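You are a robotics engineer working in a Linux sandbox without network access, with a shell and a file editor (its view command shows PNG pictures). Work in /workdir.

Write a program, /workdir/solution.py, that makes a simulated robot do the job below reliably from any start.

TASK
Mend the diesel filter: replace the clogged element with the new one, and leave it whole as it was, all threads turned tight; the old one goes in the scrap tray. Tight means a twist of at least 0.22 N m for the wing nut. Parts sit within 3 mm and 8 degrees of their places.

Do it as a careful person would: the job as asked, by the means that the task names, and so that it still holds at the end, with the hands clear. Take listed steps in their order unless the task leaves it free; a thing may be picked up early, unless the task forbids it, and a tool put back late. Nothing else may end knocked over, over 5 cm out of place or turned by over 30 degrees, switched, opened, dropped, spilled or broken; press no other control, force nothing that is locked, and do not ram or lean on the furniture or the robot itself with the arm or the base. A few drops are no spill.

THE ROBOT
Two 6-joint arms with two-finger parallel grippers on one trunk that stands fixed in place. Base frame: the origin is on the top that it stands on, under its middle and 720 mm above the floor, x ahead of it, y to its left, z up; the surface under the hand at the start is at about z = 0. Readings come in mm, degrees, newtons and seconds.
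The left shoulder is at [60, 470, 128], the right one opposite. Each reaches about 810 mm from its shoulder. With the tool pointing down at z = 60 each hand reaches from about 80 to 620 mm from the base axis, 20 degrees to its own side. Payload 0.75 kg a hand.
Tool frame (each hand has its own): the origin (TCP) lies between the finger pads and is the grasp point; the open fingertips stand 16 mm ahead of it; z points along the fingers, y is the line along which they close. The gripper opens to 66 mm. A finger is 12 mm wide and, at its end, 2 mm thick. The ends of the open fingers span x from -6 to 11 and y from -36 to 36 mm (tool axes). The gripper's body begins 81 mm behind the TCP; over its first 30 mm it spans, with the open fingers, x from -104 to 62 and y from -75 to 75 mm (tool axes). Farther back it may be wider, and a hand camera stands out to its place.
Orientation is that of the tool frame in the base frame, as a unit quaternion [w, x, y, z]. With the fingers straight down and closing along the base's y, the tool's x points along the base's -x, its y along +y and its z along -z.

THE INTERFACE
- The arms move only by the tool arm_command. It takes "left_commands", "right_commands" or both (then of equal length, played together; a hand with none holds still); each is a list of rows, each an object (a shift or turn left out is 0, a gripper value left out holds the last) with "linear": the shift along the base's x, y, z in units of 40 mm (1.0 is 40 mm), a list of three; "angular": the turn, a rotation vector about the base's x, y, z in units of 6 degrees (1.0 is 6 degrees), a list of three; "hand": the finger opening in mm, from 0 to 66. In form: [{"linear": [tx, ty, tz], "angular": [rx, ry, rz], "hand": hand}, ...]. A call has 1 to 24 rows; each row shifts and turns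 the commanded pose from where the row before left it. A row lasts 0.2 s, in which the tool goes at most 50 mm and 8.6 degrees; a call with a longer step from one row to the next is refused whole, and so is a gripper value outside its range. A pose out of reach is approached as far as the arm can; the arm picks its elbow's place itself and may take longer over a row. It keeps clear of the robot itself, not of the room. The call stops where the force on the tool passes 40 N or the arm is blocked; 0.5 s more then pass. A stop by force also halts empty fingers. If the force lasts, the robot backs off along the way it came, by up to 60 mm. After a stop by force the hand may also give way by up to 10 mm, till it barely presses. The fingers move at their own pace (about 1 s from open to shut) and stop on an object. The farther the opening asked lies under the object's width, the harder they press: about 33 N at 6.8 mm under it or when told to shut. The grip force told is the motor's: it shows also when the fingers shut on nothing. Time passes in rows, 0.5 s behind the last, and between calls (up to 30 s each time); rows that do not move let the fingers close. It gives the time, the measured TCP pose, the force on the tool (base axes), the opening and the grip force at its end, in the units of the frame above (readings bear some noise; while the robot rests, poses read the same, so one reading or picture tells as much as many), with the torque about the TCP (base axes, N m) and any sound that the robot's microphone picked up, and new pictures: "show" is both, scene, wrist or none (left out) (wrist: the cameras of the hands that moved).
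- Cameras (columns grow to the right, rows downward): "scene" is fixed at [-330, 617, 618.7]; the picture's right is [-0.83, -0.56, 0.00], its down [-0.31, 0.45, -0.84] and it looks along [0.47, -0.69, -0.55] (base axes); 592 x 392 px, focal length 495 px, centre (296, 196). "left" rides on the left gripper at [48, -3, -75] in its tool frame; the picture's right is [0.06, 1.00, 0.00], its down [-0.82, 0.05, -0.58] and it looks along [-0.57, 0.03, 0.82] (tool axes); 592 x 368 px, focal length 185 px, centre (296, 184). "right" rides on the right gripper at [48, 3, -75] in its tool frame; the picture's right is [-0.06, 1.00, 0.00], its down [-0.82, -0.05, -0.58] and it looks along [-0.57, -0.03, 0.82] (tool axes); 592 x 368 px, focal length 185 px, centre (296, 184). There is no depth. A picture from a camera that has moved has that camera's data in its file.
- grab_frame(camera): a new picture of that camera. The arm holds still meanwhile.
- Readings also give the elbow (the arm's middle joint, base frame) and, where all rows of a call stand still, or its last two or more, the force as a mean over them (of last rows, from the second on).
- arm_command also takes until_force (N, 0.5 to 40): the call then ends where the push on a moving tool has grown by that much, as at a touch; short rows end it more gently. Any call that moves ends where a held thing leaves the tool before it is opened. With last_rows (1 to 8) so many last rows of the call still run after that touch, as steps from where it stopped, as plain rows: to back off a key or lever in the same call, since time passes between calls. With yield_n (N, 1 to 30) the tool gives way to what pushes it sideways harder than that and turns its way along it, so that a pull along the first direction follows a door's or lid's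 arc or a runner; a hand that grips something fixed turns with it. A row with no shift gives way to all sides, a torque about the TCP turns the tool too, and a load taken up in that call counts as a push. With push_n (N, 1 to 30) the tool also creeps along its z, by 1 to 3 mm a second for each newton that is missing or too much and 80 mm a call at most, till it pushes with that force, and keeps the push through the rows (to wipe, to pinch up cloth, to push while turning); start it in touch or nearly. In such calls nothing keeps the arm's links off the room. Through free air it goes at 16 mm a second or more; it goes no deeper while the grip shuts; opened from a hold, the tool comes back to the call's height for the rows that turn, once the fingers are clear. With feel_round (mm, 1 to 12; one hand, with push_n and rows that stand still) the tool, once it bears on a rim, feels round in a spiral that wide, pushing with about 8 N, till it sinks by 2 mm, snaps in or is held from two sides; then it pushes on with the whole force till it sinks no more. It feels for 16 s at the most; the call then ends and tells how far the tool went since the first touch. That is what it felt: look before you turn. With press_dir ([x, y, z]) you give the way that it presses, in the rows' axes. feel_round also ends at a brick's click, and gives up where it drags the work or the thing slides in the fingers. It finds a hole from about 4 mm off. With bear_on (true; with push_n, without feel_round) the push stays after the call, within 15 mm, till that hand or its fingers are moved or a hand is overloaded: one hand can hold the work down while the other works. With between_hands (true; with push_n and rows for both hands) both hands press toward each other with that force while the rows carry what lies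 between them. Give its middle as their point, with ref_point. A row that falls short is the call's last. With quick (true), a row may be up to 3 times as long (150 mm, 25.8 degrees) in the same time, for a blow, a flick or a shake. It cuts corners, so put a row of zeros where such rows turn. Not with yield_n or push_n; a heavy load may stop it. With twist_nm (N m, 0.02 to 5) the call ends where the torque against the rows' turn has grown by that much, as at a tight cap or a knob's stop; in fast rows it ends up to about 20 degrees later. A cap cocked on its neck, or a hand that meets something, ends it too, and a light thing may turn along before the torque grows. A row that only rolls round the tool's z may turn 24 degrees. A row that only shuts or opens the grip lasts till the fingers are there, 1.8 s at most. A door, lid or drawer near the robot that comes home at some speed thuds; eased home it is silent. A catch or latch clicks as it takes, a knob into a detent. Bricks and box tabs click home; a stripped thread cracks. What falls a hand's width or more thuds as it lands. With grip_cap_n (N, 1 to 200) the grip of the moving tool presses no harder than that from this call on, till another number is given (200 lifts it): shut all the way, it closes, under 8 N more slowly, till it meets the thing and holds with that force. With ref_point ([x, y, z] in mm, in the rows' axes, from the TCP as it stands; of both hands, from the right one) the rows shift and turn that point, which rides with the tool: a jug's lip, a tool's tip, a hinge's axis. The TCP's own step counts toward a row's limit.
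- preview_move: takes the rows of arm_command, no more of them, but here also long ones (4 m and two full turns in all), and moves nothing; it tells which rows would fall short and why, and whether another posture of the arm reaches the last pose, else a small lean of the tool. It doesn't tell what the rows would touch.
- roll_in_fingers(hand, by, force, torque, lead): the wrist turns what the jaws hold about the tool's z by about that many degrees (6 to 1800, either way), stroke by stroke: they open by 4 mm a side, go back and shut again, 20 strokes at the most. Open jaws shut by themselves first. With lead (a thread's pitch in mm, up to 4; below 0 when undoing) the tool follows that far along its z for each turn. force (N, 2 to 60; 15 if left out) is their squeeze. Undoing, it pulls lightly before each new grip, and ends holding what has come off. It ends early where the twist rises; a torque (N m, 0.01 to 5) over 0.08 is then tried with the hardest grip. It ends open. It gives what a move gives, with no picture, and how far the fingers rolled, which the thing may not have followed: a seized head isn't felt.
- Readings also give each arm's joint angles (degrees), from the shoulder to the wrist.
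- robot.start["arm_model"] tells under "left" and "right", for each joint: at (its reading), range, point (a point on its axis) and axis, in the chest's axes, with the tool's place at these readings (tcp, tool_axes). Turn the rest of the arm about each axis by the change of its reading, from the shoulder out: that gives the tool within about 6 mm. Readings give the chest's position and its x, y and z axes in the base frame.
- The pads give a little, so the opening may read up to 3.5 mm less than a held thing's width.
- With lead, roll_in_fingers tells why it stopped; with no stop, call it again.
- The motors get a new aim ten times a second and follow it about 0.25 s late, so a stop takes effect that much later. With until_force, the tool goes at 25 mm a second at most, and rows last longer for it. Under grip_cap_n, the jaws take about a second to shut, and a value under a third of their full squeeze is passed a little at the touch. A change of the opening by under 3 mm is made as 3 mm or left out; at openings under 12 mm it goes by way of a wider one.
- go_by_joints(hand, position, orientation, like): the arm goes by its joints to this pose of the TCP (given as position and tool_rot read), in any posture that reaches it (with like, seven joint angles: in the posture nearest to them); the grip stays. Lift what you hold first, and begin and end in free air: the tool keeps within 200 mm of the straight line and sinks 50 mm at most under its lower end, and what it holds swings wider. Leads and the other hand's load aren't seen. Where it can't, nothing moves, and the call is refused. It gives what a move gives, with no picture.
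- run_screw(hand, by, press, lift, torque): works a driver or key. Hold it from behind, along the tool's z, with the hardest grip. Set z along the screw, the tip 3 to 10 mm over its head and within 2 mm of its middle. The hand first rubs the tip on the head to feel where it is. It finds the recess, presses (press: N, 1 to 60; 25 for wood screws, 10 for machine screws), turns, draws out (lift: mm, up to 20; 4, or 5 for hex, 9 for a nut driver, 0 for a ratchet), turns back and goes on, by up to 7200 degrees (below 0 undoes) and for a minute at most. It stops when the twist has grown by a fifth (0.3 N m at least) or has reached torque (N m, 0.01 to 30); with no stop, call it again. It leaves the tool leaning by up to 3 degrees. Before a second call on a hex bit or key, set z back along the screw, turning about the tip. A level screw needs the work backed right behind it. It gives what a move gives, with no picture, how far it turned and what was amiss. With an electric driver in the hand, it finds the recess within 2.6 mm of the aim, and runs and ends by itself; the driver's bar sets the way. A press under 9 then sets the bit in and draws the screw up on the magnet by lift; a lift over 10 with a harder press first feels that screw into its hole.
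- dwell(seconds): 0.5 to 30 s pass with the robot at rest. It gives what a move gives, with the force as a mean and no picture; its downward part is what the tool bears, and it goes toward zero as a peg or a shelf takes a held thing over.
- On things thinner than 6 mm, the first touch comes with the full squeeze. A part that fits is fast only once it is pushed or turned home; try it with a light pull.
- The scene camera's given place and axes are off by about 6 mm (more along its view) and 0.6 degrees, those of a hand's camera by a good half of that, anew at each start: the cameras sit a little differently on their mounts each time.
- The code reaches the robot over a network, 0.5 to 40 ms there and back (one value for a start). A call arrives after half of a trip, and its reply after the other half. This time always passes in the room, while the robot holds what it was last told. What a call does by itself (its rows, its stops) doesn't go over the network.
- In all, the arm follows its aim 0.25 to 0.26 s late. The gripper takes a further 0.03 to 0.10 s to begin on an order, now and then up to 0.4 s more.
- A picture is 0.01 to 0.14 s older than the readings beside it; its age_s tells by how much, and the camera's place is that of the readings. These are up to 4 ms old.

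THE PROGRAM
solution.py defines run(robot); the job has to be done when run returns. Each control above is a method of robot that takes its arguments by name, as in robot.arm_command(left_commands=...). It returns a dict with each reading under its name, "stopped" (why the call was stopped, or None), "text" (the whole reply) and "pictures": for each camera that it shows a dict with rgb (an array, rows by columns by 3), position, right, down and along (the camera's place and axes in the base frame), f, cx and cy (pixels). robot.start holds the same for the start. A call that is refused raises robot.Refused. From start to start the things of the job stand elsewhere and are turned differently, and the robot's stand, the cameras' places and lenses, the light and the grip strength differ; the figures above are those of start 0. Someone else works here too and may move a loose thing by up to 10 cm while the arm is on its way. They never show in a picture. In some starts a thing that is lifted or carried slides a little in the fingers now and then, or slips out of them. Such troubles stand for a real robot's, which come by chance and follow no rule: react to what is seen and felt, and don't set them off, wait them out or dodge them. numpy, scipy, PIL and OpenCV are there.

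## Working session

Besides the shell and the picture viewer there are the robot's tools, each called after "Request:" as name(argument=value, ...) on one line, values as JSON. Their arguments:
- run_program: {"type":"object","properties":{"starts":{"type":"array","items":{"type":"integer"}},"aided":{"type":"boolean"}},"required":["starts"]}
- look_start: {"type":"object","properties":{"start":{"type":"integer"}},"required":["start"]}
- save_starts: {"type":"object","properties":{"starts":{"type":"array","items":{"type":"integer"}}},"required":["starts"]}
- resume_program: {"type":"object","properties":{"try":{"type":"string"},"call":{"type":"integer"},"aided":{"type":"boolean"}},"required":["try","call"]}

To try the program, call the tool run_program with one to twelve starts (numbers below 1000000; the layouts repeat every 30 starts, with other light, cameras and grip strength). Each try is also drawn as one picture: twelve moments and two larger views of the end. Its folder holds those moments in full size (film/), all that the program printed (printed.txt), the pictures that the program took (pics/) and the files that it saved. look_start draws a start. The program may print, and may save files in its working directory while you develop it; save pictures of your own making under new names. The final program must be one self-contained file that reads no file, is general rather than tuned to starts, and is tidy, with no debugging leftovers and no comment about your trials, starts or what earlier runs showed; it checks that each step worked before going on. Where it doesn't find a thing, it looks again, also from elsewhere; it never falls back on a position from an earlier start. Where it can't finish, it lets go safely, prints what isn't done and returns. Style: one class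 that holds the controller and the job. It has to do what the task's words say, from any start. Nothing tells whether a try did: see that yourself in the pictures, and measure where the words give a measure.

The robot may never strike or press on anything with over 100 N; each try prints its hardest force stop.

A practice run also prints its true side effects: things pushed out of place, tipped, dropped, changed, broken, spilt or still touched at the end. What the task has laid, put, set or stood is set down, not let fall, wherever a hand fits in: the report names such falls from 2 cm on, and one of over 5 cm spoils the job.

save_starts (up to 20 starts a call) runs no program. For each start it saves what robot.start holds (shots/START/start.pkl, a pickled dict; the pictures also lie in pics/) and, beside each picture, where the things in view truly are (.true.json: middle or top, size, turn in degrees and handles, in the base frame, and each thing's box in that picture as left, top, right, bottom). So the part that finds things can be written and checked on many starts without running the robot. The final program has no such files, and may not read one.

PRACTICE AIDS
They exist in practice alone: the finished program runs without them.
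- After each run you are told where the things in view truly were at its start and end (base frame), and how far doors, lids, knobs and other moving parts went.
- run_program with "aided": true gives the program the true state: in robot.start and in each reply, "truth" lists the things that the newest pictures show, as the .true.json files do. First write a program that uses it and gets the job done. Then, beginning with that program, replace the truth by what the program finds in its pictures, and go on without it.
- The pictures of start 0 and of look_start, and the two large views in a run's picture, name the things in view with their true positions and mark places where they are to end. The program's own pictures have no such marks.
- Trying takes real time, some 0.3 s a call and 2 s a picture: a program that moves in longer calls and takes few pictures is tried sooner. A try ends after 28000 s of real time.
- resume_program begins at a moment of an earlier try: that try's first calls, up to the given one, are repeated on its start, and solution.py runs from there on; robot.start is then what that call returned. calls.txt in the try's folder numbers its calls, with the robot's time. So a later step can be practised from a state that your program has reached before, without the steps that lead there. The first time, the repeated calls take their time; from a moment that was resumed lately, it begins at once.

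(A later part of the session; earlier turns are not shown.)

```bash
cd /workdir && cat src/50_find.py src/55_plan.py
```

```text
    # ------------------------------------------------------------------ finding the things

    def outline(self, part, view, foot, axis=UP):
        """The edges that a part shows with its foot at a point, each with the image that has them."""
        def ring(z, radius, span, count=16):
            return self.ring(view, foot + z * axis, radius, axis, span, count)

        colour = self.colour(view)
        if part.name == 'washer':
            copper = self.tint(view, 'copper')
            return [(copper, ring(3, 11.9, (80, 180))), (copper, ring(0, 11.9, (0, 80))),
                    (-copper, ring(3, 4.8, (0, 80), 8))]
        if part.name == 'wing nut':
            return [(colour, ring(10, 7.9, (115, 180), 10)), (colour, ring(0, 7.9, (0, 60), 10)),
                    (colour, ring(10, 7.9, (0, 60), 6)), (colour, ring(10, 4.7, (0, 180), 16))]
        if part.name == 'cover':
            green = self.tint(view, 'green')
            return [(green, ring(80, 28.9, (80, 180), 24)), (green, ring(0, 28.9, (0, 60), 24)),
                    (green, self.flanks(view, foot, 28.9, 8, 76, axis)), (colour, ring(84, 25, (0, 70)))]
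        if part.name == 'spring':
            return [(colour, ring(18.5, 8.1, (90, 180))), (colour, ring(0.5, 8.1, (0, 70), 10)),
                    (colour, self.flanks(view, foot, 8.2, 2, 17, axis, 8))]
        return [(colour, ring(60, 22.4, (70, 180), 24)), (colour, ring(60, 5.3, (0, 180))),
                (colour, ring(0, 22.4, (0, 50)))]

    def likeness(self, part, views, corner, scale, size, ground):
        """Plan of how much each spot looks like the part standing upright on a level."""
        circles, tint, (top, radius) = {
            'washer': ([(3, 11.9, 0.4), (3, 4.8, 0.25)], 'copper', (3, 11)),
            'wing nut': ([(10, 7.9, 0.3), (10, 4.7, 0.35)], 'brass', (10, 8)),
            'cover': ([(84, 25, 0.2), (94, 9, 0.1)], 'green', (84, 25)),
            'spring': ([(19, 8.0, 0.5), (19, 6.2, 0.5)], None, (0, 0)),
        }.get(part.name, ([(60, 22.3, 0.7), (60, 5.3, 0.3)], None, (0, 0)))
        fields = {z: self.edge_field(views, corner, scale, size, ground + z) for z in {z for z, _, _ in circles}}
        score = sum(share * self.match_circle(fields[z], r / scale) for z, r, share in circles)
        if tint:
            tinted = self.stack(views, lambda view: self.purity(view, tint), corner, scale, size, ground + top)[0]
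            score += (1 - sum(share for _, _, share in circles)) * self.disc_mean(tinted, radius / scale)
        return score

    def spot_part(self, part, views, around, reach):
        """The likeliest place of an upright part near a point, and its likeness."""
        scale = 0.7 if part.radius < 20 or part.name == 'wing nut' else 1.4
        half = int((reach + part.radius + 5) / scale)
        corner, size = around[:2] - scale * half, (2 * half + 1, 2 * half + 1)
        score = self.likeness(part, views, corner, scale, size, around[2])
        score[scale * np.hypot(*np.mgrid[-half:half + 1, -half:half + 1]) > reach] = 0
        spot, likeness = self.peak(score, corner, scale)
        return np.r_[spot, around[2]], likeness

    def fit_part(self, part, views, foot):
        """The foot of an upright part, from a guess within a millimetre or two."""
        xy, share = self.fit_outline(views, lambda view, xy: self.outline(part, view, np.r_[xy, foot[2]]), foot[:2], [2, 2],
                                     (3, 2, 2))
        return np.r_[xy, foot[2]], share

    def fit_held(self, view, part):
        """Foot and axis, in the tool's frame, of the part in the fingers, and the share of its edges seen."""
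        def held(numbers):
            swing = turn('y', numbers[3])
            return numbers[:3] + swing @ part.held_foot, swing @ part.held_axis

        def outline(_, numbers):
            foot, axis = held(numbers)
            return self.outline(part, view, view.tcp + view.tool_rot @ foot, view.tool_rot @ axis)

        numbers, share = self.fit_outline([view], outline, np.zeros(4), [1.5, 0.3, 0.7, 1.5], (5, 3, 2))
        return (*held(numbers), share)

    def fit_stud(self, views, guess):
        """The stud's place, from the inner edge of the cup's rim, and the share of that edge seen."""
        def rim(view, xy):
            return [(-self.tint(view, 'light'), self.ring(view, np.r_[xy, 46], 30.1, span=(0, 85), count=40))]

        return self.fit_outline(views, rim, guess, [3, 3], (3, 2, 2))

    def spot_filter(self, views):
        """The whole filter's axis, from its green cover; None if it does not show."""
        cover, corner, scale, size = self.parts['cover'], np.array([40, -220]), 2.0, (180, 220)
        green = self.stack(views, lambda view: self.purity(view, 'green'), corner, scale, size, 120)[0]
        spot, likeness = self.peak(self.disc_mean(green, 13), corner, scale)
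        if likeness < 0.5:
            return None
        return self.fit_outline(views, lambda view, xy: self.outline(cover, view, np.r_[xy, cover.seat])[::2], spot,
                                [10, 10], (8, 5, 3, 2))[0]

    def spot_tray(self, views, corner, size):
        """Middle and yaw of the scrap tray's rim, and its likeness."""
        scale = 2.5
        field = self.edge_field(views, corner, scale, [int(side / scale) for side in size], 35)
        along, one = np.linspace(-0.85, 0.85, 60), np.ones(60)
        points = np.concatenate([np.column_stack(side) for side in ((along, one), (along, -one), (one, along), (-one, along))])
        normals = np.repeat([np.pi / 2, np.pi / 2, 0, 0], 60)
        found = []
        for yaw in range(0, 180, 3):
            rim = points * [74, 59] @ turn('z', yaw)[:2, :2].T / scale
            found.append((*self.peak(self.match_shape(field, rim, normals + np.radians(yaw)), corner, scale), yaw))
        middle, likeness, yaw = max(found, key=lambda entry: entry[1])
        return Record(middle=middle, yaw=yaw), likeness

    def wing_direction(self, views, foot):
        """Heading of the wings of the nut that stands upright with its foot at a point, and how clearly."""
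        headings = np.radians(np.arange(180.0))
        along = np.stack([np.cos(headings), np.sin(headings), 0 * headings], 1)
        spots = np.array([(side * r, z) for side in (-1, 1) for r, z in ((13, 13), (16, 16), (19, 18), (20, 20))])
        points = foot + along[:, None] * spots[:, :1] + UP * spots[:, 1:]
        brass = np.mean([self.sample(self.purity(view, 'brass'), self.project(view, points)) for view in views], 0)
        score = np.sqrt(brass[:, :4].mean(1) * brass[:, 4:].mean(1))
        swing = np.sum(np.maximum(0, score - 0.7 * score.max() - 0.3 * score.min()) * np.exp(2j * headings))
        return np.degrees(np.angle(swing)) / 2, score.max() - score.min()

    # ------------------------------------------------------------------ room for the hands and the parts

    def agreement(self, corner, scale, size, z):
        """Plan of how well views from different places agree that the surface lies at height z."""
        patterns, scores = [], []
        for view in self.survey:
            seen = cv2.erode(self.plan(view, self.clear_of_fingers(view), corner, scale, size, z), np.ones((7, 7))) > 250
            flat = np.log(self.plan(view, cv2.GaussianBlur(self.tint(view, 'light'), (0, 0), 0.7), corner, scale, size, z) + 0.08)
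            pattern = cv2.GaussianBlur(flat, (0, 0), 0.8) - cv2.GaussianBlur(flat, (0, 0), 2.5)
            pattern /= np.sqrt(cv2.GaussianBlur(pattern ** 2, (0, 0), 2.5) + 2e-5)
            energy = cv2.GaussianBlur(pattern ** 2, (0, 0), 5)
            scores += [cv2.GaussianBlur(pattern * seen * other, (0, 0), 5) / np.sqrt(energy * other_energy + 1e-4)
                       for position, other, other_energy in patterns if np.linalg.norm(position - view.position) > 60]
            patterns.append((view.position, pattern * seen, energy))
        return np.sort(scores, 0)[-2:].mean(0)

    def map_ground(self):
        """Map how far each spot is from anything but bare table, and how tall unknown things may be."""
        corner, scale, size = np.array([-160.0, -420.0]), 2.0, (300, 420)
        table, raised = (self.agreement(corner, scale, size, z) for z in (0, 9))
        spots = corner + scale * np.dstack(np.meshgrid(np.arange(size[0]), np.arange(size[1])))
        in_tray = (np.abs((spots - self.tray.middle) @ turn('z', self.tray.yaw)[:2, :2]) < [80, 65]).all(2)
        wood = self.stack(self.survey, lambda view: self.purity(view, 'wood'), corner, scale, size, 9)[0]
        board = self.disc_mean(self.disc_mean(wood > 0.5, 10) > 0.8, 12) > 0.01
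        bare = (self.disc_mean((table > 0.55) & (table > raised), 7) > 0.5) & ~in_tray & ~board
        low = bare | in_tray | board | (raised > 0.6)
        for middle, radius, _ in self.obstacles():
            low |= np.linalg.norm(spots - middle, axis=2) < radius + 25
        self.ground = Record(corner=corner, scale=scale, spots=spots,
                             room=scale * cv2.distanceTransform(np.pad(np.uint8(bare), 1), cv2.DIST_L2, 5)[1:-1, 1:-1],
                             tall=np.minimum(280, 2 * scale * cv2.distanceTransform(np.uint8(~low), cv2.DIST_L2, 5)))

    def obstacles(self, but=None):
        """Upright cylinders, as middle, radius and top, round the mast, the arms' feet and the things."""
        things = [(np.zeros(2), 24, 2000), (np.zeros(2), 50, 90), (self.stud, 32, 160), (self.stud, 80, 40)]
        things += [(arm.points[1, :2], radius, top) for arm in self.arms.values() for radius, top in ((105, 70), (65, 200))]
        return things + [(part.foot[:2], part.radius, part.foot[2] + part.height) for part in self.parts.values()
                         if part.foot is not None and not part.mounted and part is not but]

    @staticmethod
    def hull(opening):
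        """Points round the fingers, the camera and the body of a gripper, in its tool frame."""
        fingers = [(x * (8 + 0.2 * back), y * (opening / 2 + 3 + 0.4 * back), 16 - back)
                   for back in (0, 25, 50, 75) for x in (-1, 1) for y in (-1, 1)]
        camera = [(x, y, -62) for x in (25, 70) for y in (-25, 0, 25)]
        body = [(x, y, -81) for x in (-104, -62, -20, 20, 62) for y in (-75, -38, 0, 38, 75) if abs(x) < 30 or abs(y) < 50]
        return np.array(fingers + camera + body + [(-150, y, -110) for y in (-35, 0, 35)])

    def clearance(self, position, rot, part):
        """Least room, up to 40 mm, that a hand at a pose has from everything but the part it is after."""
        points = position + self.hull(part.opening) @ rot.T
        tall = self.sample(self.ground.tall, (points[None, :, :2] - self.ground.corner) / self.ground.scale)[0]
        room = min(40.0, np.min(np.where(tall > 15, (points[:, 2] - tall) / 2, 40)))
        for middle, radius, top in self.obstacles(part):
            beside = np.linalg.norm(points[:, :2] - middle, axis=1) - radius
            room = min(room, np.maximum(beside, 2 * (points[:, 2] - top)).min())
        return room

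    def homeward(self, hand, position):
        """Level direction from a place to the free room in front of a hand's shoulder."""
        way = np.r_[np.array([200, SIDE[hand] * 250]) - position[:2], 0.4]
        return way / np.linalg.norm(way)

    def best_yaw(self, hand, part, foot, lean, only=None):
        """The yaw, of all or of those given, at which a hand best takes a part at a place, and its cost."""
        position, heading = foot + part.grip * UP, self.heading(hand, foot)
        offsets = np.arange(-150, 151, 15) if only is None else wrap(np.array(only) - heading)
        over_stud = np.r_[self.stud, TRAVEL], pointing_down(self.heading(hand, self.stud), lean)

        def cost(offset):
            rot = pointing_down(heading + offset, lean)
            over = np.r_[foot[:2], self.carry_height(part)]
            way = [(position, rot)] + self.line(hand, over_stud, (over, rot), 1000)[::-4]
            strain = max(0, self.stretch(hand, over, rot) - WRIST_REACH) + max(0, abs(offset) - 160)
            return 4 * (40 - min(self.clearance(*pose, part) for pose in way)) + 0.15 * abs(offset) + 20 * strain

        costs = [cost(offset) for offset in offsets]
        return heading + offsets[np.argmin(costs)], min(costs)

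    def parking_spot(self, hand, part, lean):
        """A spot of bare table, with room all round, where a hand can stand a part: cost, foot and yaw."""
        spots, room = self.ground.spots[::6, ::6].reshape(-1, 2), self.ground.room[::6, ::6].ravel()
        for middle, radius, top in self.obstacles(part):
            wide = 45 if max(top, part.height) > 50 and top < 100 else 15
            room = np.minimum(room, np.linalg.norm(spots - middle, axis=1) - radius - wide)
        if part.height > 50:
            room = np.minimum(room, np.linalg.norm(spots - self.tray.middle, axis=1) - 75)
        reach = np.linalg.norm(spots - self.arms[hand].points[1, :2], axis=1)
        costs = (0.4 * np.linalg.norm(spots - self.stud, axis=1) + 3 * np.maximum(0, 55 - room) + 12 * np.maximum(0, 36 - room)
                 + 3 * np.maximum(0, 230 - reach) + np.maximum(0, reach - 400))
        costs[(room < 22) | (reach < 180) | (reach > 490)] = np.inf
        found = []
        while len(found) < 8 and np.isfinite(costs.min()):
            foot = np.r_[spots[costs.argmin()], 0]
            yaw, cost = self.best_yaw(hand, part, foot, lean)
            found.append((costs.min() + cost, foot, yaw))
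            costs[np.linalg.norm(spots - foot[:2], axis=1) < 20] = np.inf
        return min(found, key=lambda entry: entry[0], default=(np.inf, None, None))

    @staticmethod
    def carry_height(part):
        """Height of the TCP at which a held part clears the stud."""
        return max(TRAVEL, STUD_TOP + 12 + part.grip)
```

```bash
cd /workdir && cat src/60_job.py
```

```text
    # ------------------------------------------------------------------ handling

    def stand_by(self, hand):
        if self.arms[hand].goal is not None:
            self.rise(hand, TRAVEL + 15)
        self.move(hand, [235, SIDE[hand] * 335, 295], DOWN, step=35)

    def use(self, hand):
        """Make room for a hand to work."""
        if self.active not in (None, hand):
            self.stand_by(self.active)
        self.active = hand

    def travel(self, hand, place, rot, opening=None):
        """Up to where the hand and its load clear everything, and across to a place."""
        self.use(hand)
        load = self.arms[hand].load
        z = TRAVEL if load is None else self.carry_height(load)
        self.rise(hand, z)
        self.move(hand, np.r_[place[:2], z], rot, opening=opening)

    def stud_rot(self, hand, part):
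        """The tool's axes for handling a part at the filter."""
        lean = self.lean_for(hand, np.r_[self.stud, self.carry_height(part)])
        return pointing_down(self.heading(hand, self.stud), lean), lean

    def find_stud(self, hand):
        """Measure the stud's place afresh from where the hand is; gives the view."""
        view = self.look(hand)
        stud, share = self.fit_stud([view], self.stud)
        if share < 0.6:
            raise Trouble('the filter head is not where it was')
        self.stud = stud
        return view

    def grasp(self, hand, part, rot):
        """Come down round a part and shut the fingers on it."""
        z = part.foot[2] + part.grip
        self.poise(hand, np.r_[part.foot[:2], max(z + 6, part.foot[2] + part.height + 22)], rot)
        if part.name == 'washer' and not part.mounted:
            self.sink(hand, z + 5, stride=10)
            if self.sink(hand, z - 5):
                self.move(hand, self.pose(hand)[0] + 0.6 * UP, rot)
        elif self.sink(hand, z, stride=15):
            raise Mishap('the fingers met something beside the %s' % part.name)
        self.shut_on(hand, part)

    def shut_on(self, hand, part):
        self.set_fingers(hand, 0)
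        if abs(self.width(hand) - part.width) > 3:
            raise Mishap('the fingers did not shut on the %s' % part.name)
        position, rot = self.pose(hand)
        part.held_foot, part.held_axis = (part.foot - position) @ rot * [1, 0, 1], UP @ rot * [1, 0, 1]
        self.arms[hand].load = part

    def let_go(self, hand):
        """Stop pressing and open the fingers round the part that they hold."""
        arm = self.arms[hand]
        part, (position, rot) = arm.load, self.pose(hand)
        self.move(hand, position + 0.3 * UP, arm.goal[1])
        part.foot, arm.load = position + rot @ part.held_foot, None
        self.set_fingers(hand, part.opening)

    def check_hold(self, hand, view):
        """Measure how the part sits in the fingers."""
        part = self.arms[hand].load
        foot, axis, share = self.fit_held(view, part)
        if share > 0.5:
            part.held_foot = foot
            if part.height > 50 or axis @ part.held_axis < np.cos(np.radians(3)):
                part.held_axis = axis

    def held_pose(self, part, rot, foot, slant=(0, 0)):
        """The tool's pose, near the given axes, that has the held part's foot at a point and its axis up."""
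        rot = from_vector(np.degrees(np.cross(rot @ part.held_axis, np.r_[slant, 1]))) @ rot
        return foot - rot @ part.held_foot, rot

    def held_point(self, hand, up=0.0):
        """The point of the held part's axis that lies so far over its foot."""
        part, (position, rot) = self.arms[hand].load, self.pose(hand)
        return position + rot @ (part.held_foot + up * part.held_axis)

    def set_down(self, hand, place, rot):
        """Stand the held part on the surface at a place."""
        part = self.arms[hand].load
        self.travel(hand, place, rot)
        self.check_hold(hand, self.look(hand))
        position, rot = self.held_pose(part, rot, place)
        self.move(hand, position + 25 * UP, rot, step=20)
        self.move(hand, position + 6 * UP, rot, step=5)
        self.sink(hand, position[2] - 12)
        self.let_go(hand)
        part.foot[2], part.mounted, part.hand, part.yaw = place[2], False, hand, self.yaw(hand)

    def look_round(self, hand, place, part):
        """Views of a place from several sides."""
        views, heading = [], self.heading(hand, place)
        for offset in (-110, 0, 110):
            rot = pointing_down(heading + offset)
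            position = np.r_[place[:2], TRAVEL] - 10 * rot[:, 0]
            while self.stretch(hand, position, rot) > WRIST_REACH or self.clearance(position, rot, part) < 12:
                position += 15 * self.homeward(hand, position)
            self.travel(hand, position, rot, 66)
            views.append(self.look(hand))
        return views

    def search(self, hand, part):
        """Find a loose part near the place where it last was."""
        views = self.look_round(hand, part.foot, part)
        foot, likeness = max((self.spot_part(part, views, np.r_[part.foot[:2], level], 130) for level in (0, 9)),
                             key=lambda entry: entry[1])
        if likeness < 0.3:
            raise Trouble('the %s does not show' % part.name)
        part.foot = foot
        if part.name == 'wing nut':
            part.yaw = self.wing_direction(views, foot)[0] - 90

    def fetch(self, hand, part, lean):
        """Pick up a part that stands loose, looking for it on the way."""
        wings = [part.yaw, part.yaw + 180] if part.name == 'wing nut' else None
        rot = pointing_down(self.best_yaw(hand, part, part.foot, lean, wings)[0], lean)
        self.travel(hand, part.foot, rot, part.opening)
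        self.move(hand, part.foot + (part.height + 50) * UP, rot)
        views = [self.look(hand)]
        foot, likeness = self.spot_part(part, views, part.foot, 8)
        if likeness < 0.35:
            raise Mishap('the %s is not where it was' % part.name)
        part.foot = self.fit_part(part, views, foot)[0]
        if wings:
            part.yaw = self.wing_direction(views, part.foot)[0] - 90
            rot = pointing_down(self.yaw(hand) + wrap(part.yaw - self.yaw(hand), 180))
        self.grasp(hand, part, rot)

    def lower(self, hand, height, stride=1.0):
        """Lower the held part's foot to a height, or until it rests; tells whether it rests."""
        return self.sink(hand, self.pose(hand)[0][2] - self.held_point(hand)[2] + height, stride)

    def find_tip(self, hand, rot):
        """Bring the held part's hole onto the stud's tip, feeling for it in a spiral."""
        part = self.arms[hand].load
        self.travel(hand, self.stud, rot)
        self.check_hold(hand, self.find_stud(hand))
        if part.gate < STUD_TOP:
            self.poise(hand, *self.held_pose(part, rot, np.r_[self.stud, STUD_TOP + 4]), within=1.0)
            if self.lower(hand, part.gate + 14, stride=20):
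                raise Mishap('the %s does not go over the element' % part.name)
        for offset in SPIRAL:
            self.poise(hand, *self.held_pose(part, rot, np.r_[self.stud + offset, part.gate + 5]), drop=5)
            if not self.lower(hand, part.gate - 6) or part.name == 'wing nut':
                return
            self.rise(hand, self.pose(hand)[0][2] + 6)
            self.check_hold(hand, self.look(hand))
        raise Mishap('the %s does not go over the stud' % part.name)

    def slide_home(self, hand, rot):
        """Lower a part that is on the stud to its seat; where it catches, swing its other end in a spiral."""
        part, hole = self.arms[hand].load, STUD_TOP - self.arms[hand].load.gate
        xy = self.held_point(hand, hole)[:2]
        for offset in SPIRAL[1:14]:
            if not self.lower(hand, part.seat + 10, stride=12):
                self.lower(hand, part.seat - 5)
            height = self.held_point(hand)[2]
            if height < part.seat + 3.5:
                return
            self.rise(hand, self.pose(hand)[0][2] + 4)
            slant = offset / part.height * (part.height > 50)
            foot = np.r_[xy - hole * slant + 0.5 * offset * (part.height < 50), height + 3]
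            self.poise(hand, *self.held_pose(part, rot, foot, slant), drop=2, within=0.6)

    # ------------------------------------------------------------------ the wing nut

    def nut_yaws(self, hand):
        """The half turn in which the gripper's long side stays away from the mast."""
        return -SIDE[hand] * 10 - 90, -SIDE[hand] * 10 + 90

    def grip_nut(self, hand, yaw):
        """Take the nut on the stud by the ends of its wings, near a yaw; gives the yaw."""
        nut = self.parts['wing nut']
        self.arms[hand].load = None
        self.set_fingers(hand, nut.opening)
        if abs(yaw - self.yaw(hand)) > 5:
            self.roll(hand, yaw - self.yaw(hand))
        view = self.find_stud(hand)
        nut.foot[:2] = self.stud
        heading, clearness = self.wing_direction([view], nut.foot)
        error = wrap(heading - 90 - yaw, 180)
        if clearness > 0.3 and abs(error) > 6:
            yaw += error
            self.roll(hand, error)
        self.poise(hand, nut.foot + nut.grip * UP, pointing_down(yaw), drop=5, within=0.5)
        self.shut_on(hand, nut)
        return yaw

    def turn_nut(self, hand, angle):
        nut, climb = self.parts['wing nut'], angle / 360 * PITCH
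        self.roll(hand, angle, climb)
        nut.foot[2] += climb
        self.arms[hand].goal = self.pose(hand)

    def nut_is_free(self, hand):
        """Pull lightly: a nut that is off its thread comes up."""
        position, rot = self.pose(hand)
        self.move(hand, position + 2 * UP, rot, step=1.0)
        for _ in range(6):
            if self.now[hand + '_force'][2] < -7:
                break
            if self.pose(hand)[0][2] > position[2] + 3.5:
                return True
            self.glide(hand, 1.2 * UP)
        self.move(hand, position, rot, step=1.5)
        return False

    def twist(self, hand):
        """Torque against a clockwise turn, the wrist's own friction included."""
        return self.now[hand + '_ft_torque'][2]

    def unscrew_nut(self, hand):
        nut, (low, high), views = self.parts['wing nut'], self.nut_yaws(hand), []
        for yaw in (low + 15, high - 15):
            self.travel(hand, self.stud, pointing_down(yaw), nut.opening)
            views.append(self.find_stud(hand))
        self.stud = self.fit_stud(views, self.stud)[0]
        nut.foot = np.r_[self.stud, nut.seat if nut.foot is None else nut.foot[2]]
        yaw = low - 20 + (self.wing_direction(views, nut.foot)[0] - 90 - low + 20) % 180
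        self.travel(hand, self.stud, pointing_down(yaw))
        for _ in range(16):
            self.turn_nut(hand, high - self.grip_nut(hand, yaw))
            yaw = self.yaw(hand) - 180
            if nut.foot[2] > nut.seat + 5.1 and self.nut_is_free(hand):
                return
        raise Trouble('the wing nut does not come off')

    def screw_on_nut(self, hand):
        nut, (low, high) = self.parts['wing nut'], self.nut_yaws(hand)
        self.fetch(hand, nut, 0)
        for _ in range(4):
            self.find_tip(hand, pointing_down(high))
            nut.foot = np.r_[self.stud, nut.gate - 0.5]
            self.roll(hand, -180)
            if not self.nut_is_free(hand):
                break
        else:
            raise Trouble('the wing nut does not take the thread')
        nut.mounted = True
        friction, twist = [], 0.0
        for stroke in range(14):
            left = self.grip_nut(hand, self.yaw(hand) + 180) - low
            while left > 1:
                angle = 45 if stroke < 6 else np.clip((TIGHTEN_TO - twist) / 0.025, 2.5, 10)
                self.turn_nut(hand, -min(left, angle))
                left -= angle
                reading = self.twist(hand)
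                friction += [reading] * (stroke < 6)
                twist = max(twist - 0.03, reading - np.median(friction))
                if twist >= TIGHTEN_TO:
                    self.roll(hand, 2)
                    self.let_go(hand)
                    return twist
        raise Trouble('the wing nut does not get tight')

    # ------------------------------------------------------------------ the job

    def survey_table(self):
        """Look over the table with both hands and calibrate them by the pictures."""
        for hand in SIDE:
            self.guess_aim(hand)
            self.stand_by(hand)
            self.take_aim(hand)
        for hand, side in SIDE.items():
            for x, y, z, yaw, pitch, roll in ((170, 160, 270, 0, 0, 0), (170, 70, 215, 65, 0, 0), (150, 50, 215, 0, 0, -14),
                                              (170, 70, 215, -65, 0, 0), (60, 210, 240, -120, 0, 0), (110, 280, 215, -170, 0, 0),
                                              (100, 240, 210, 0, 18, 0), (190, 260, 190, -20, 0, 8)):
                rot = turn('x', side * roll) @ turn('z', side * yaw) @ turn('y', pitch) @ DOWN
                self.move(hand, [x, side * y, z], rot, step=35)
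                self.add_to_survey(self.look(hand))
            self.stand_by(hand)
            self.set_white(hand)
        return self.calibrate()

    def find_things(self):
        element, corner, size = self.parts['new element'], np.array([-80.0, -420.0]), (450, 840)
        self.stud = self.spot_filter(self.survey)
        self.tray, tray_likeness = self.spot_tray(self.survey, corner, size)
        spot, likeness = self.peak(self.likeness(element, self.survey, corner, 1.5, (300, 560), 9), corner, 1.5)
        if self.stud is None or tray_likeness < 0.4 or likeness < 0.4:
            raise Trouble('the filter, the new element or the scrap tray does not show')
        element.foot = np.r_[spot, 9]
        self.map_ground()

    def nearer_hand(self, place):
        return min(SIDE, key=lambda hand: np.linalg.norm(place[:2] - self.arms[hand].points[1, :2]))

    def plan_parking(self, part):
        """The hand that takes a part off the filter, and the place and the tool's axes to stand it at."""
        plans = []
        for hand in SIDE:
            lean = self.stud_rot(hand, part)[1]
            if lean == 0 or part.name == 'cover' or hand == self.nearer_hand(self.stud):
                lean = lean if part.name == 'cover' else 0
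                cost, foot, yaw = self.parking_spot(hand, part, lean)
                if foot is not None:
                    cost += 3 * lean + 15 * (hand != self.active) + 40 * (hand != self.nearer_hand(self.stud))
                    plans.append((cost, hand, lean, foot, pointing_down(yaw, lean)))
        if not plans:
            raise Trouble('there is no room for the %s' % part.name)
        return min(plans, key=lambda plan: plan[0])[1:]

    def take_off(self, hand, part, lean):
        """Lift a part off the stud."""
        rot = pointing_down(self.heading(hand, self.stud), lean)
        self.travel(hand, self.stud, rot, part.opening)
        self.find_stud(hand)
        part.foot = np.r_[self.stud, part.seat]
        self.grasp(hand, part, rot)

    def get(self, hand, part, lean):
        """Take a part from the stud or from where it stands, and lift it clear."""
        if not part.mounted:
            self.fetch(hand, part, lean)
        elif part.name == 'wing nut':
            self.unscrew_nut(hand)
        else:
            self.take_off(hand, part, lean)
        self.rise(hand, self.carry_height(part), step=8)

    def strip(self, part):
        """Take a part off the filter and stand it on the table."""
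        if part.mounted:
            hand, lean, place, rot = self.plan_parking(part)
            self.get(hand, part, lean)
            self.set_down(hand, place, rot)

    def scrap(self, part):
        hand = self.nearer_hand(self.tray.middle)
        lean = self.stud_rot(hand, part)[1]
        self.get(hand, part, lean)
        place = np.r_[self.tray.middle, 4]
        self.set_down(hand, place, pointing_down(self.best_yaw(hand, part, place, lean)[0], lean))
        self.rise(hand, 130)
        self.look(hand)

    def mount(self, part):
        hand = part.hand or self.nearer_hand(part.foot)
        lean = self.stud_rot(hand, part)[1] if part.height > 50 else 0
        rot = pointing_down(self.heading(hand, self.stud), lean)
        self.get(hand, part, lean)
        self.find_tip(hand, rot)
        self.slide_home(hand, rot)
        self.let_go(hand)
        part.mounted = True
        self.rise(hand, TRAVEL - 10)
        view = self.find_stud(hand)
        self.spot_part(part, [view], np.r_[self.stud, part.seat], 4)

    def fasten(self, nut):
        self.screw_on_nut(nut.hand)
        self.rise(nut.hand, TRAVEL)
        self.look(nut.hand)

    def recover(self, part):
        """After a mishap: stand a part that is still held, or find where it has got to."""
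        hand = self.active
        if self.arms[hand].load is not None:
            _, foot, yaw = self.parking_spot(hand, part, 0)
            self.set_down(hand, foot, pointing_down(yaw))
            return
        self.set_fingers(hand, part.opening)
        self.rise(hand, TRAVEL)
        if np.linalg.norm(part.foot[:2] - self.stud) < 15:
            view = self.find_stud(hand)
            part.mounted = self.spot_part(part, [view], np.r_[self.stud, part.seat], 4)[1] > 0.35
            if part.mounted:
                return
        part.mounted = False
        self.search(hand, part)

    def persist(self, step, name):
        for _ in range(5):
            try:
                return step(self.parts[name])
            except Mishap as mishap:
                print('%s; looking again' % mishap)
                self.recover(self.parts[name])
        raise Trouble('the %s could not be handled' % name)

    def run(self):
        self.survey_table()
        self.find_things()
        for name in ('wing nut', 'washer', 'cover', 'spring'):
            self.persist(self.strip, name)
        self.persist(self.scrap, 'old element')
        for name in ('new element', 'spring', 'cover', 'washer'):
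            self.persist(self.mount, name)
        self.persist(self.fasten, 'wing nut')
        self.stand_by(self.active)


def run(robot):
    FilterJob(robot).run()
```

```bash
cd /workdir && cat dev/log.py dev/mk.sh dev/show.sh dev/ed.py dev/off.py dev/mont.py; ls runs/036_start10
```

```text
import sys, pickle, traceback, time
np.set_printoptions(precision=2, suppress=True, linewidth=200)
LOG = open('out.txt', 'w')
def P(*a): print(*a, file=LOG, flush=True)
def short(a):
    if isinstance(a, Record): return getattr(a, 'name', 'view' if hasattr(a, 'rgb') else str(a.__dict__))
    if isinstance(a, np.ndarray): return 'R' if a.shape == (3, 3) else str(a)
    if isinstance(a, (float, np.floating)): return '%.2f' % a
    if isinstance(a, (list, tuple)): return '(' + ', '.join(short(b) for b in a[:6]) + ')'
    return str(a)
class Counted:
    def __init__(s, r): s.r = r; s.start = r.start; s.Refused = r.Refused; s.n = 0; s.truth = None; s.trace = []
    def __getattr__(s, k):
        f = getattr(s.r, k)
        def g(**kw):
            s.n += 1; t0 = time.time(); o = f(**kw)
            s.trace.append(dict({a: b for a, b in o.items() if a not in ('pictures', 'text', 'truth')}, n=s.n, tool=k, real=time.time() - t0, rows=len(kw.get('left_commands') or kw.get('right_commands') or []), aims={h: a.aim for h, a in s.job.arms.items()}, stack=list(s.job.names)))
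            if o.get('truth'): s.truth = o['truth']
            extra = [l for l in o['text'].split('\n') if ': ' not in l[:45] or 'sound' in l or 'heard' in l]
            extra = [l for l in extra if l.strip() and 'joints allow' not in l and l != 'taken' and 'picture' not in l and '.png' not in l]
            if extra: P('      !! call', s.n, extra)
            return o
        return g
class Dev(FilterJob):
    depth = 0
    def look(s, hand):
        s.robot.truth = None
        v = FilterJob.look(s, hand); load = s.arms[hand].load
        v.truth = {t['name']: t for t in s.robot.truth or []}; v.call = s.robot.n; v.stack = list(s.names); v.stud = s.stud
        v.load = load and (load.name, load.held_foot.copy(), load.held_axis.copy()); v.feet = {p.name: (None if p.foot is None else p.foot.copy(), p.mounted) for p in s.parts.values()}
        s.views.append(v)
        if s.stud is not None:
            P(' ' * 2 * s.depth + 'view %d call %d tcp' % (len(s.views) - 1, s.robot.n), v.tcp, '|', '; '.join('%s %s y%d t%d' % (n.split()[-1] if 'element' not in n else n[:3], [int(a) for a in t['centre']], t['yaw'], t['tilt']) for n, t in v.truth.items() if 'centre' in t and any(k in n for k in ('filter head', 'element', 'cover', 'washer', 'wing', 'spring'))))
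        return v
    def recover(s, part):
        P('MISHAP', sys.exc_info()[1]); return FilterJob.recover(s, part)
    def twist(s, hand):
        t = FilterJob.twist(s, hand); q = s.fine_joints(hand); a = s.inverse(hand, *s.arms[hand].aim, q)
        P(' ' * 2 * s.depth + 'twist %.2f lag %.2f yaw %.1f w %.1f' % (t, (q - a)[5], s.yaw(hand), s.width(hand)), s.now[hand + '_ft_torque'][2]); return t
    def snapshot(s, name):
        d = {k: v for k, v in s.__dict__.items() if k not in ('robot', 'views', 'survey', 'matches', 'now')}
        s.snaps[name] = pickle.dumps({k: v for k, v in d.items() if k != 'snaps' and (k != 'ground')})
def logged(name):
    f = getattr(Dev, name)
    def g(s, *a, **kw):
        pad = ' ' * 2 * s.depth; big = name in BIG
        if big: P(pad + '> %s %s [call %d, %.0f s]' % (name, short(a), s.robot.n, s.now['time_s'])); s.depth += 1; s.names.append(name + short(a))
        if name in SNAP: s.snapshot(s.robot.n)
        n0 = s.robot.n
        try: r = f(s, *a, **kw)
        finally:
            if big: s.depth -= 1; s.names.pop()
        tail = ''
        if a and isinstance(a[0], str) and a[0] in SIDE and not big:
            h = a[0]; p = s.pose(h)[0]; tail = '| n%d at %s F %s w %.1f g %.0f' % (s.robot.n - n0, p, s.now[h + '_force'], s.width(h), s.now[h + '_gripper_force'])
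            if name == 'poise': tail += ' miss %s' % (p - a[1])
        if not big or r is not None: P(pad + '%s %s -> %s %s' % (name, short([b for b in a if not isinstance(b, list)]) if not big else '', short(r), tail))
        return r
    setattr(Dev, name, g)
BIG = 'survey_table find_things strip scrap mount unscrew_nut screw_on_nut fetch find_tip slide_home fasten set_down take_off grasp grip_nut recover search right_up seek_filter seek_tray'.split()
SNAP = 'strip scrap mount screw_on_nut'.split()
for n in BIG + 'poise sink shut_on let_go fit_held fit_stud fit_part spot_part spot_tray spot_filter wing_direction nut_is_free plan_parking turn_nut'.split():
    if hasattr(FilterJob, n): logged(n)
def finish(j):
    for v in j.views + j.survey:
        v.tints = {}
        if v.features: v.features.descriptors = None
    d = {k: v for k, v in j.__dict__.items() if k != 'robot'}; d['start'] = j.robot.start; d['trace'] = j.robot.trace
    pickle.dump(d, open('state.pkl', 'wb'))
def run(robot):
    j = Dev(Counted(robot)); j.views = []; j.names = []; j.snaps = {}; j.robot.job = j
    try: j.run()
    except Exception: P(traceback.format_exc()); print(traceback.format_exc()[-300:])
    P('END', j.robot.n, j.now['time_s'])
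    finish(j)
#!/bin/bash
# usage: mk.sh experiment.py
cd /workdir; cat src/[0-9]*.py > solution.py; echo >> solution.py; cat "$@" >> solution.py; python3 -m py_compile solution.py
#!/bin/bash
# show.sh run from-pattern [width]
awk -v pat="$2" '$0 ~ pat {on=1} on' /workdir/runs/$1/out.txt | cut -c1-${3:-170} | sed -E 's/ +/ /g; s/ \]/]/g; s/\[ /[/g; s/-> None//'
def sub(p, a, b, n=1):
    s=open(p).read(); assert s.count(a)>=1, (p,a); open(p,'w').write(s.replace(a,b) if n==0 else s.replace(a,b,n))
def between(p, a, b, new):
    s=open(p).read(); i=s.index(a); k=s.index(b,i) if b else len(s); open(p,'w').write(s[:i]+new+s[k:])
H,I,K,M,C,F,N,P,J=['/workdir/src/'+n for n in '00_head.py 05_init.py 10_kin.py 20_motion.py 30_calib.py 40_fit.py 50_find.py 55_plan.py 60_job.py'.split()]
L='/workdir/dev/log.py'
import sys,glob,pickle,time; sys.path.insert(0,'/workdir/dev')
from vis import tile,save,circle
def source(parts=None):
    fs=sorted(glob.glob('/workdir/src/[0-9]*.py'))
    return ''.join(open(f).read() for f in fs)
exec(compile(source(),'src','exec'))
np.set_printoptions(precision=2, suppress=True, linewidth=170)
def offline(start):
    j=FilterJob.__new__(FilterJob); j.robot=Record(start=start); j.now=start
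    j.arms={h:j.arm_model(h) for h in SIDE}; j.survey=[]; j.matches=[]; j.white={}
    return j
def overlay(j,v,lines,s=2,crop=None,col=(255,0,255),pts=None):
    im=cv2.resize(v.rgb,None,fx=s,fy=s,interpolation=cv2.INTER_CUBIC)
    for L in lines:
        u=(j.project(v,L)+0.5)*s-0.5
        if np.abs(u).max()<1e5: cv2.polylines(im,[np.round(u*16).astype(np.int32)],False,col,1,cv2.LINE_AA,4)
    if pts is not None:
        for p in pts: cv2.circle(im,tuple(np.round(((np.array(p)+.5)*s-.5)*16).astype(int)),16,(0,255,255),-1,cv2.LINE_AA,4)
    if crop is not None:
        c,r=crop; u=((j.project(v,c)+.5)*s).astype(int); r=int(r*s)
        im=cv2.copyMakeBorder(im,r,r,r,r,cv2.BORDER_CONSTANT); u=np.clip(u,0,[im.shape[1]-2*r,im.shape[0]-2*r]); im=im[u[1]:u[1]+2*r,u[0]:u[0]+2*r]
    return im
def scatter(x,y,c=None,size=(300,240),yr=None,title='',mark=None):
    x=np.asarray(x,float); y=np.asarray(y,float); im=np.full((size[1],size[0],3),255,np.uint8)
    xr=(x.min(),x.max()+1e-9); yr=yr or (y.min(),y.max()+1e-9)
    f=lambda a,b:(int(10+(a-xr[0])/(xr[1]-xr[0])*(size[0]-20)),int(size[1]-10-(b-yr[0])/(yr[1]-yr[0])*(size[1]-20)))
    cv2.line(im,f(xr[0],0),f(xr[1],0),(180,180,180))
    for i in range(len(x)): cv2.circle(im,f(x[i],y[i]),2,c[i] if c is not None else (0,0,0),-1 if mark is None or mark[i] else 1)
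    cv2.putText(im,'%s x%.1f..%.1f y%.1f..%.1f'%(title,*xr,*yr),(3,10),0,0.35,(0,0,0)); cv2.rectangle(im,(0,0),(size[0]-1,size[1]-1),(0,0,0))
    return im
def load(path):
    d=pickle.load(open(path,'rb')); j=FilterJob.__new__(FilterJob); j.robot=Record(start=d.pop('start')); j.__dict__.update(d); return j
def grid(im,corner,scale,step=20):
    im=np.ascontiguousarray(im.astype(np.uint8))
    for x in range(int(np.ceil(corner[0]/step))*step,int(corner[0]+im.shape[1]*scale),step):
        u=int((x-corner[0])/scale); cv2.line(im,(u,0),(u,6),(255,255,0)); cv2.putText(im,str(x),(u-10,16),0,0.3,(255,255,0))
    for y in range(int(np.ceil(corner[1]/step))*step,int(corner[1]+im.shape[0]*scale),step):
        u=int((y-corner[1])/scale); cv2.line(im,(0,u),(6,u),(255,255,0)); cv2.putText(im,str(y),(8,u+3),0,0.3,(255,255,0))
    return im
import os
SURV={int(d.split('start')[1]):d+'/state.pkl' for d in glob.glob('/workdir/runs/03[123]_start*') if os.path.exists(d+'/state.pkl')}
def mosaic(j,corner,sc,size,z=0,views=None):
    import warnings; L=[]
    for v in views or j.survey:
        seen=j.plan(v,j.clear_of_fingers(v),corner,sc,size,z)>250
        f=j.plan(v,v.rgb,corner,sc,size,z).astype(np.float32); f[~seen]=np.nan; L.append(f)
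    with warnings.catch_warnings():
        warnings.simplefilter('ignore'); return np.nan_to_num(np.nanmedian(np.array(L),0)).astype(np.uint8)
_load=load
def load(path):
    j=_load(path)
    for v in list(j.survey)+list(getattr(j,'views',[]))+list(getattr(j,'vs',[])): v.tints={}
    if not hasattr(j,'parts'):
        j.parts={n:Record(name=n,foot=None,mounted=n!='new element',hand=None,yaw=0.0,**z) for n,z in PARTS.items()}; j.active=None
    return j
import sys
from PIL import Image, ImageDraw
def mont(files, out, cols=3, scale=1.0, crop=None):
    ims=[Image.open(f).convert('RGB') for f in files]
    if crop: ims=[i.crop(crop) for i in ims]
    ims=[i.resize((int(i.width*scale),int(i.height*scale)),Image.BICUBIC) for i in ims]
    w=max(i.width for i in ims); h=max(i.height for i in ims)
    W=Image.new('RGB',(w*min(cols,len(ims)),h*((len(ims)+cols-1)//cols)))
    for k,i in enumerate(ims):
        ImageDraw.Draw(i).text((3,3),files[k].split('/')[-1],fill=(255,255,0))
        W.paste(i,((k%cols)*w,(k//cols)*h))
    W.save(out)
if __name__=='__main__':
    import argparse
    a=argparse.ArgumentParser(); a.add_argument('files',nargs='+'); a.add_argument('-o',default='/tmp/m.png'); a.add_argument('-c',type=int,default=3); a.add_argument('-s',type=float,default=1); a.add_argument('--crop',default=None)
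    a=a.parse_args(); mont(a.files,a.o,a.c,a.s,[int(v) for v in a.crop.split(',')] if a.crop else None)
calls.txt
film
film.png
out.txt
pics
printed.txt
solution.py
state.pkl
```

```bash
cd /workdir && dev/show.sh runs/036_start15 "mount" 170 | head -150
```

```text
awk: fatal: cannot open file `/workdir/runs/runs/036_start15/out.txt' for reading: No such file or directory
```

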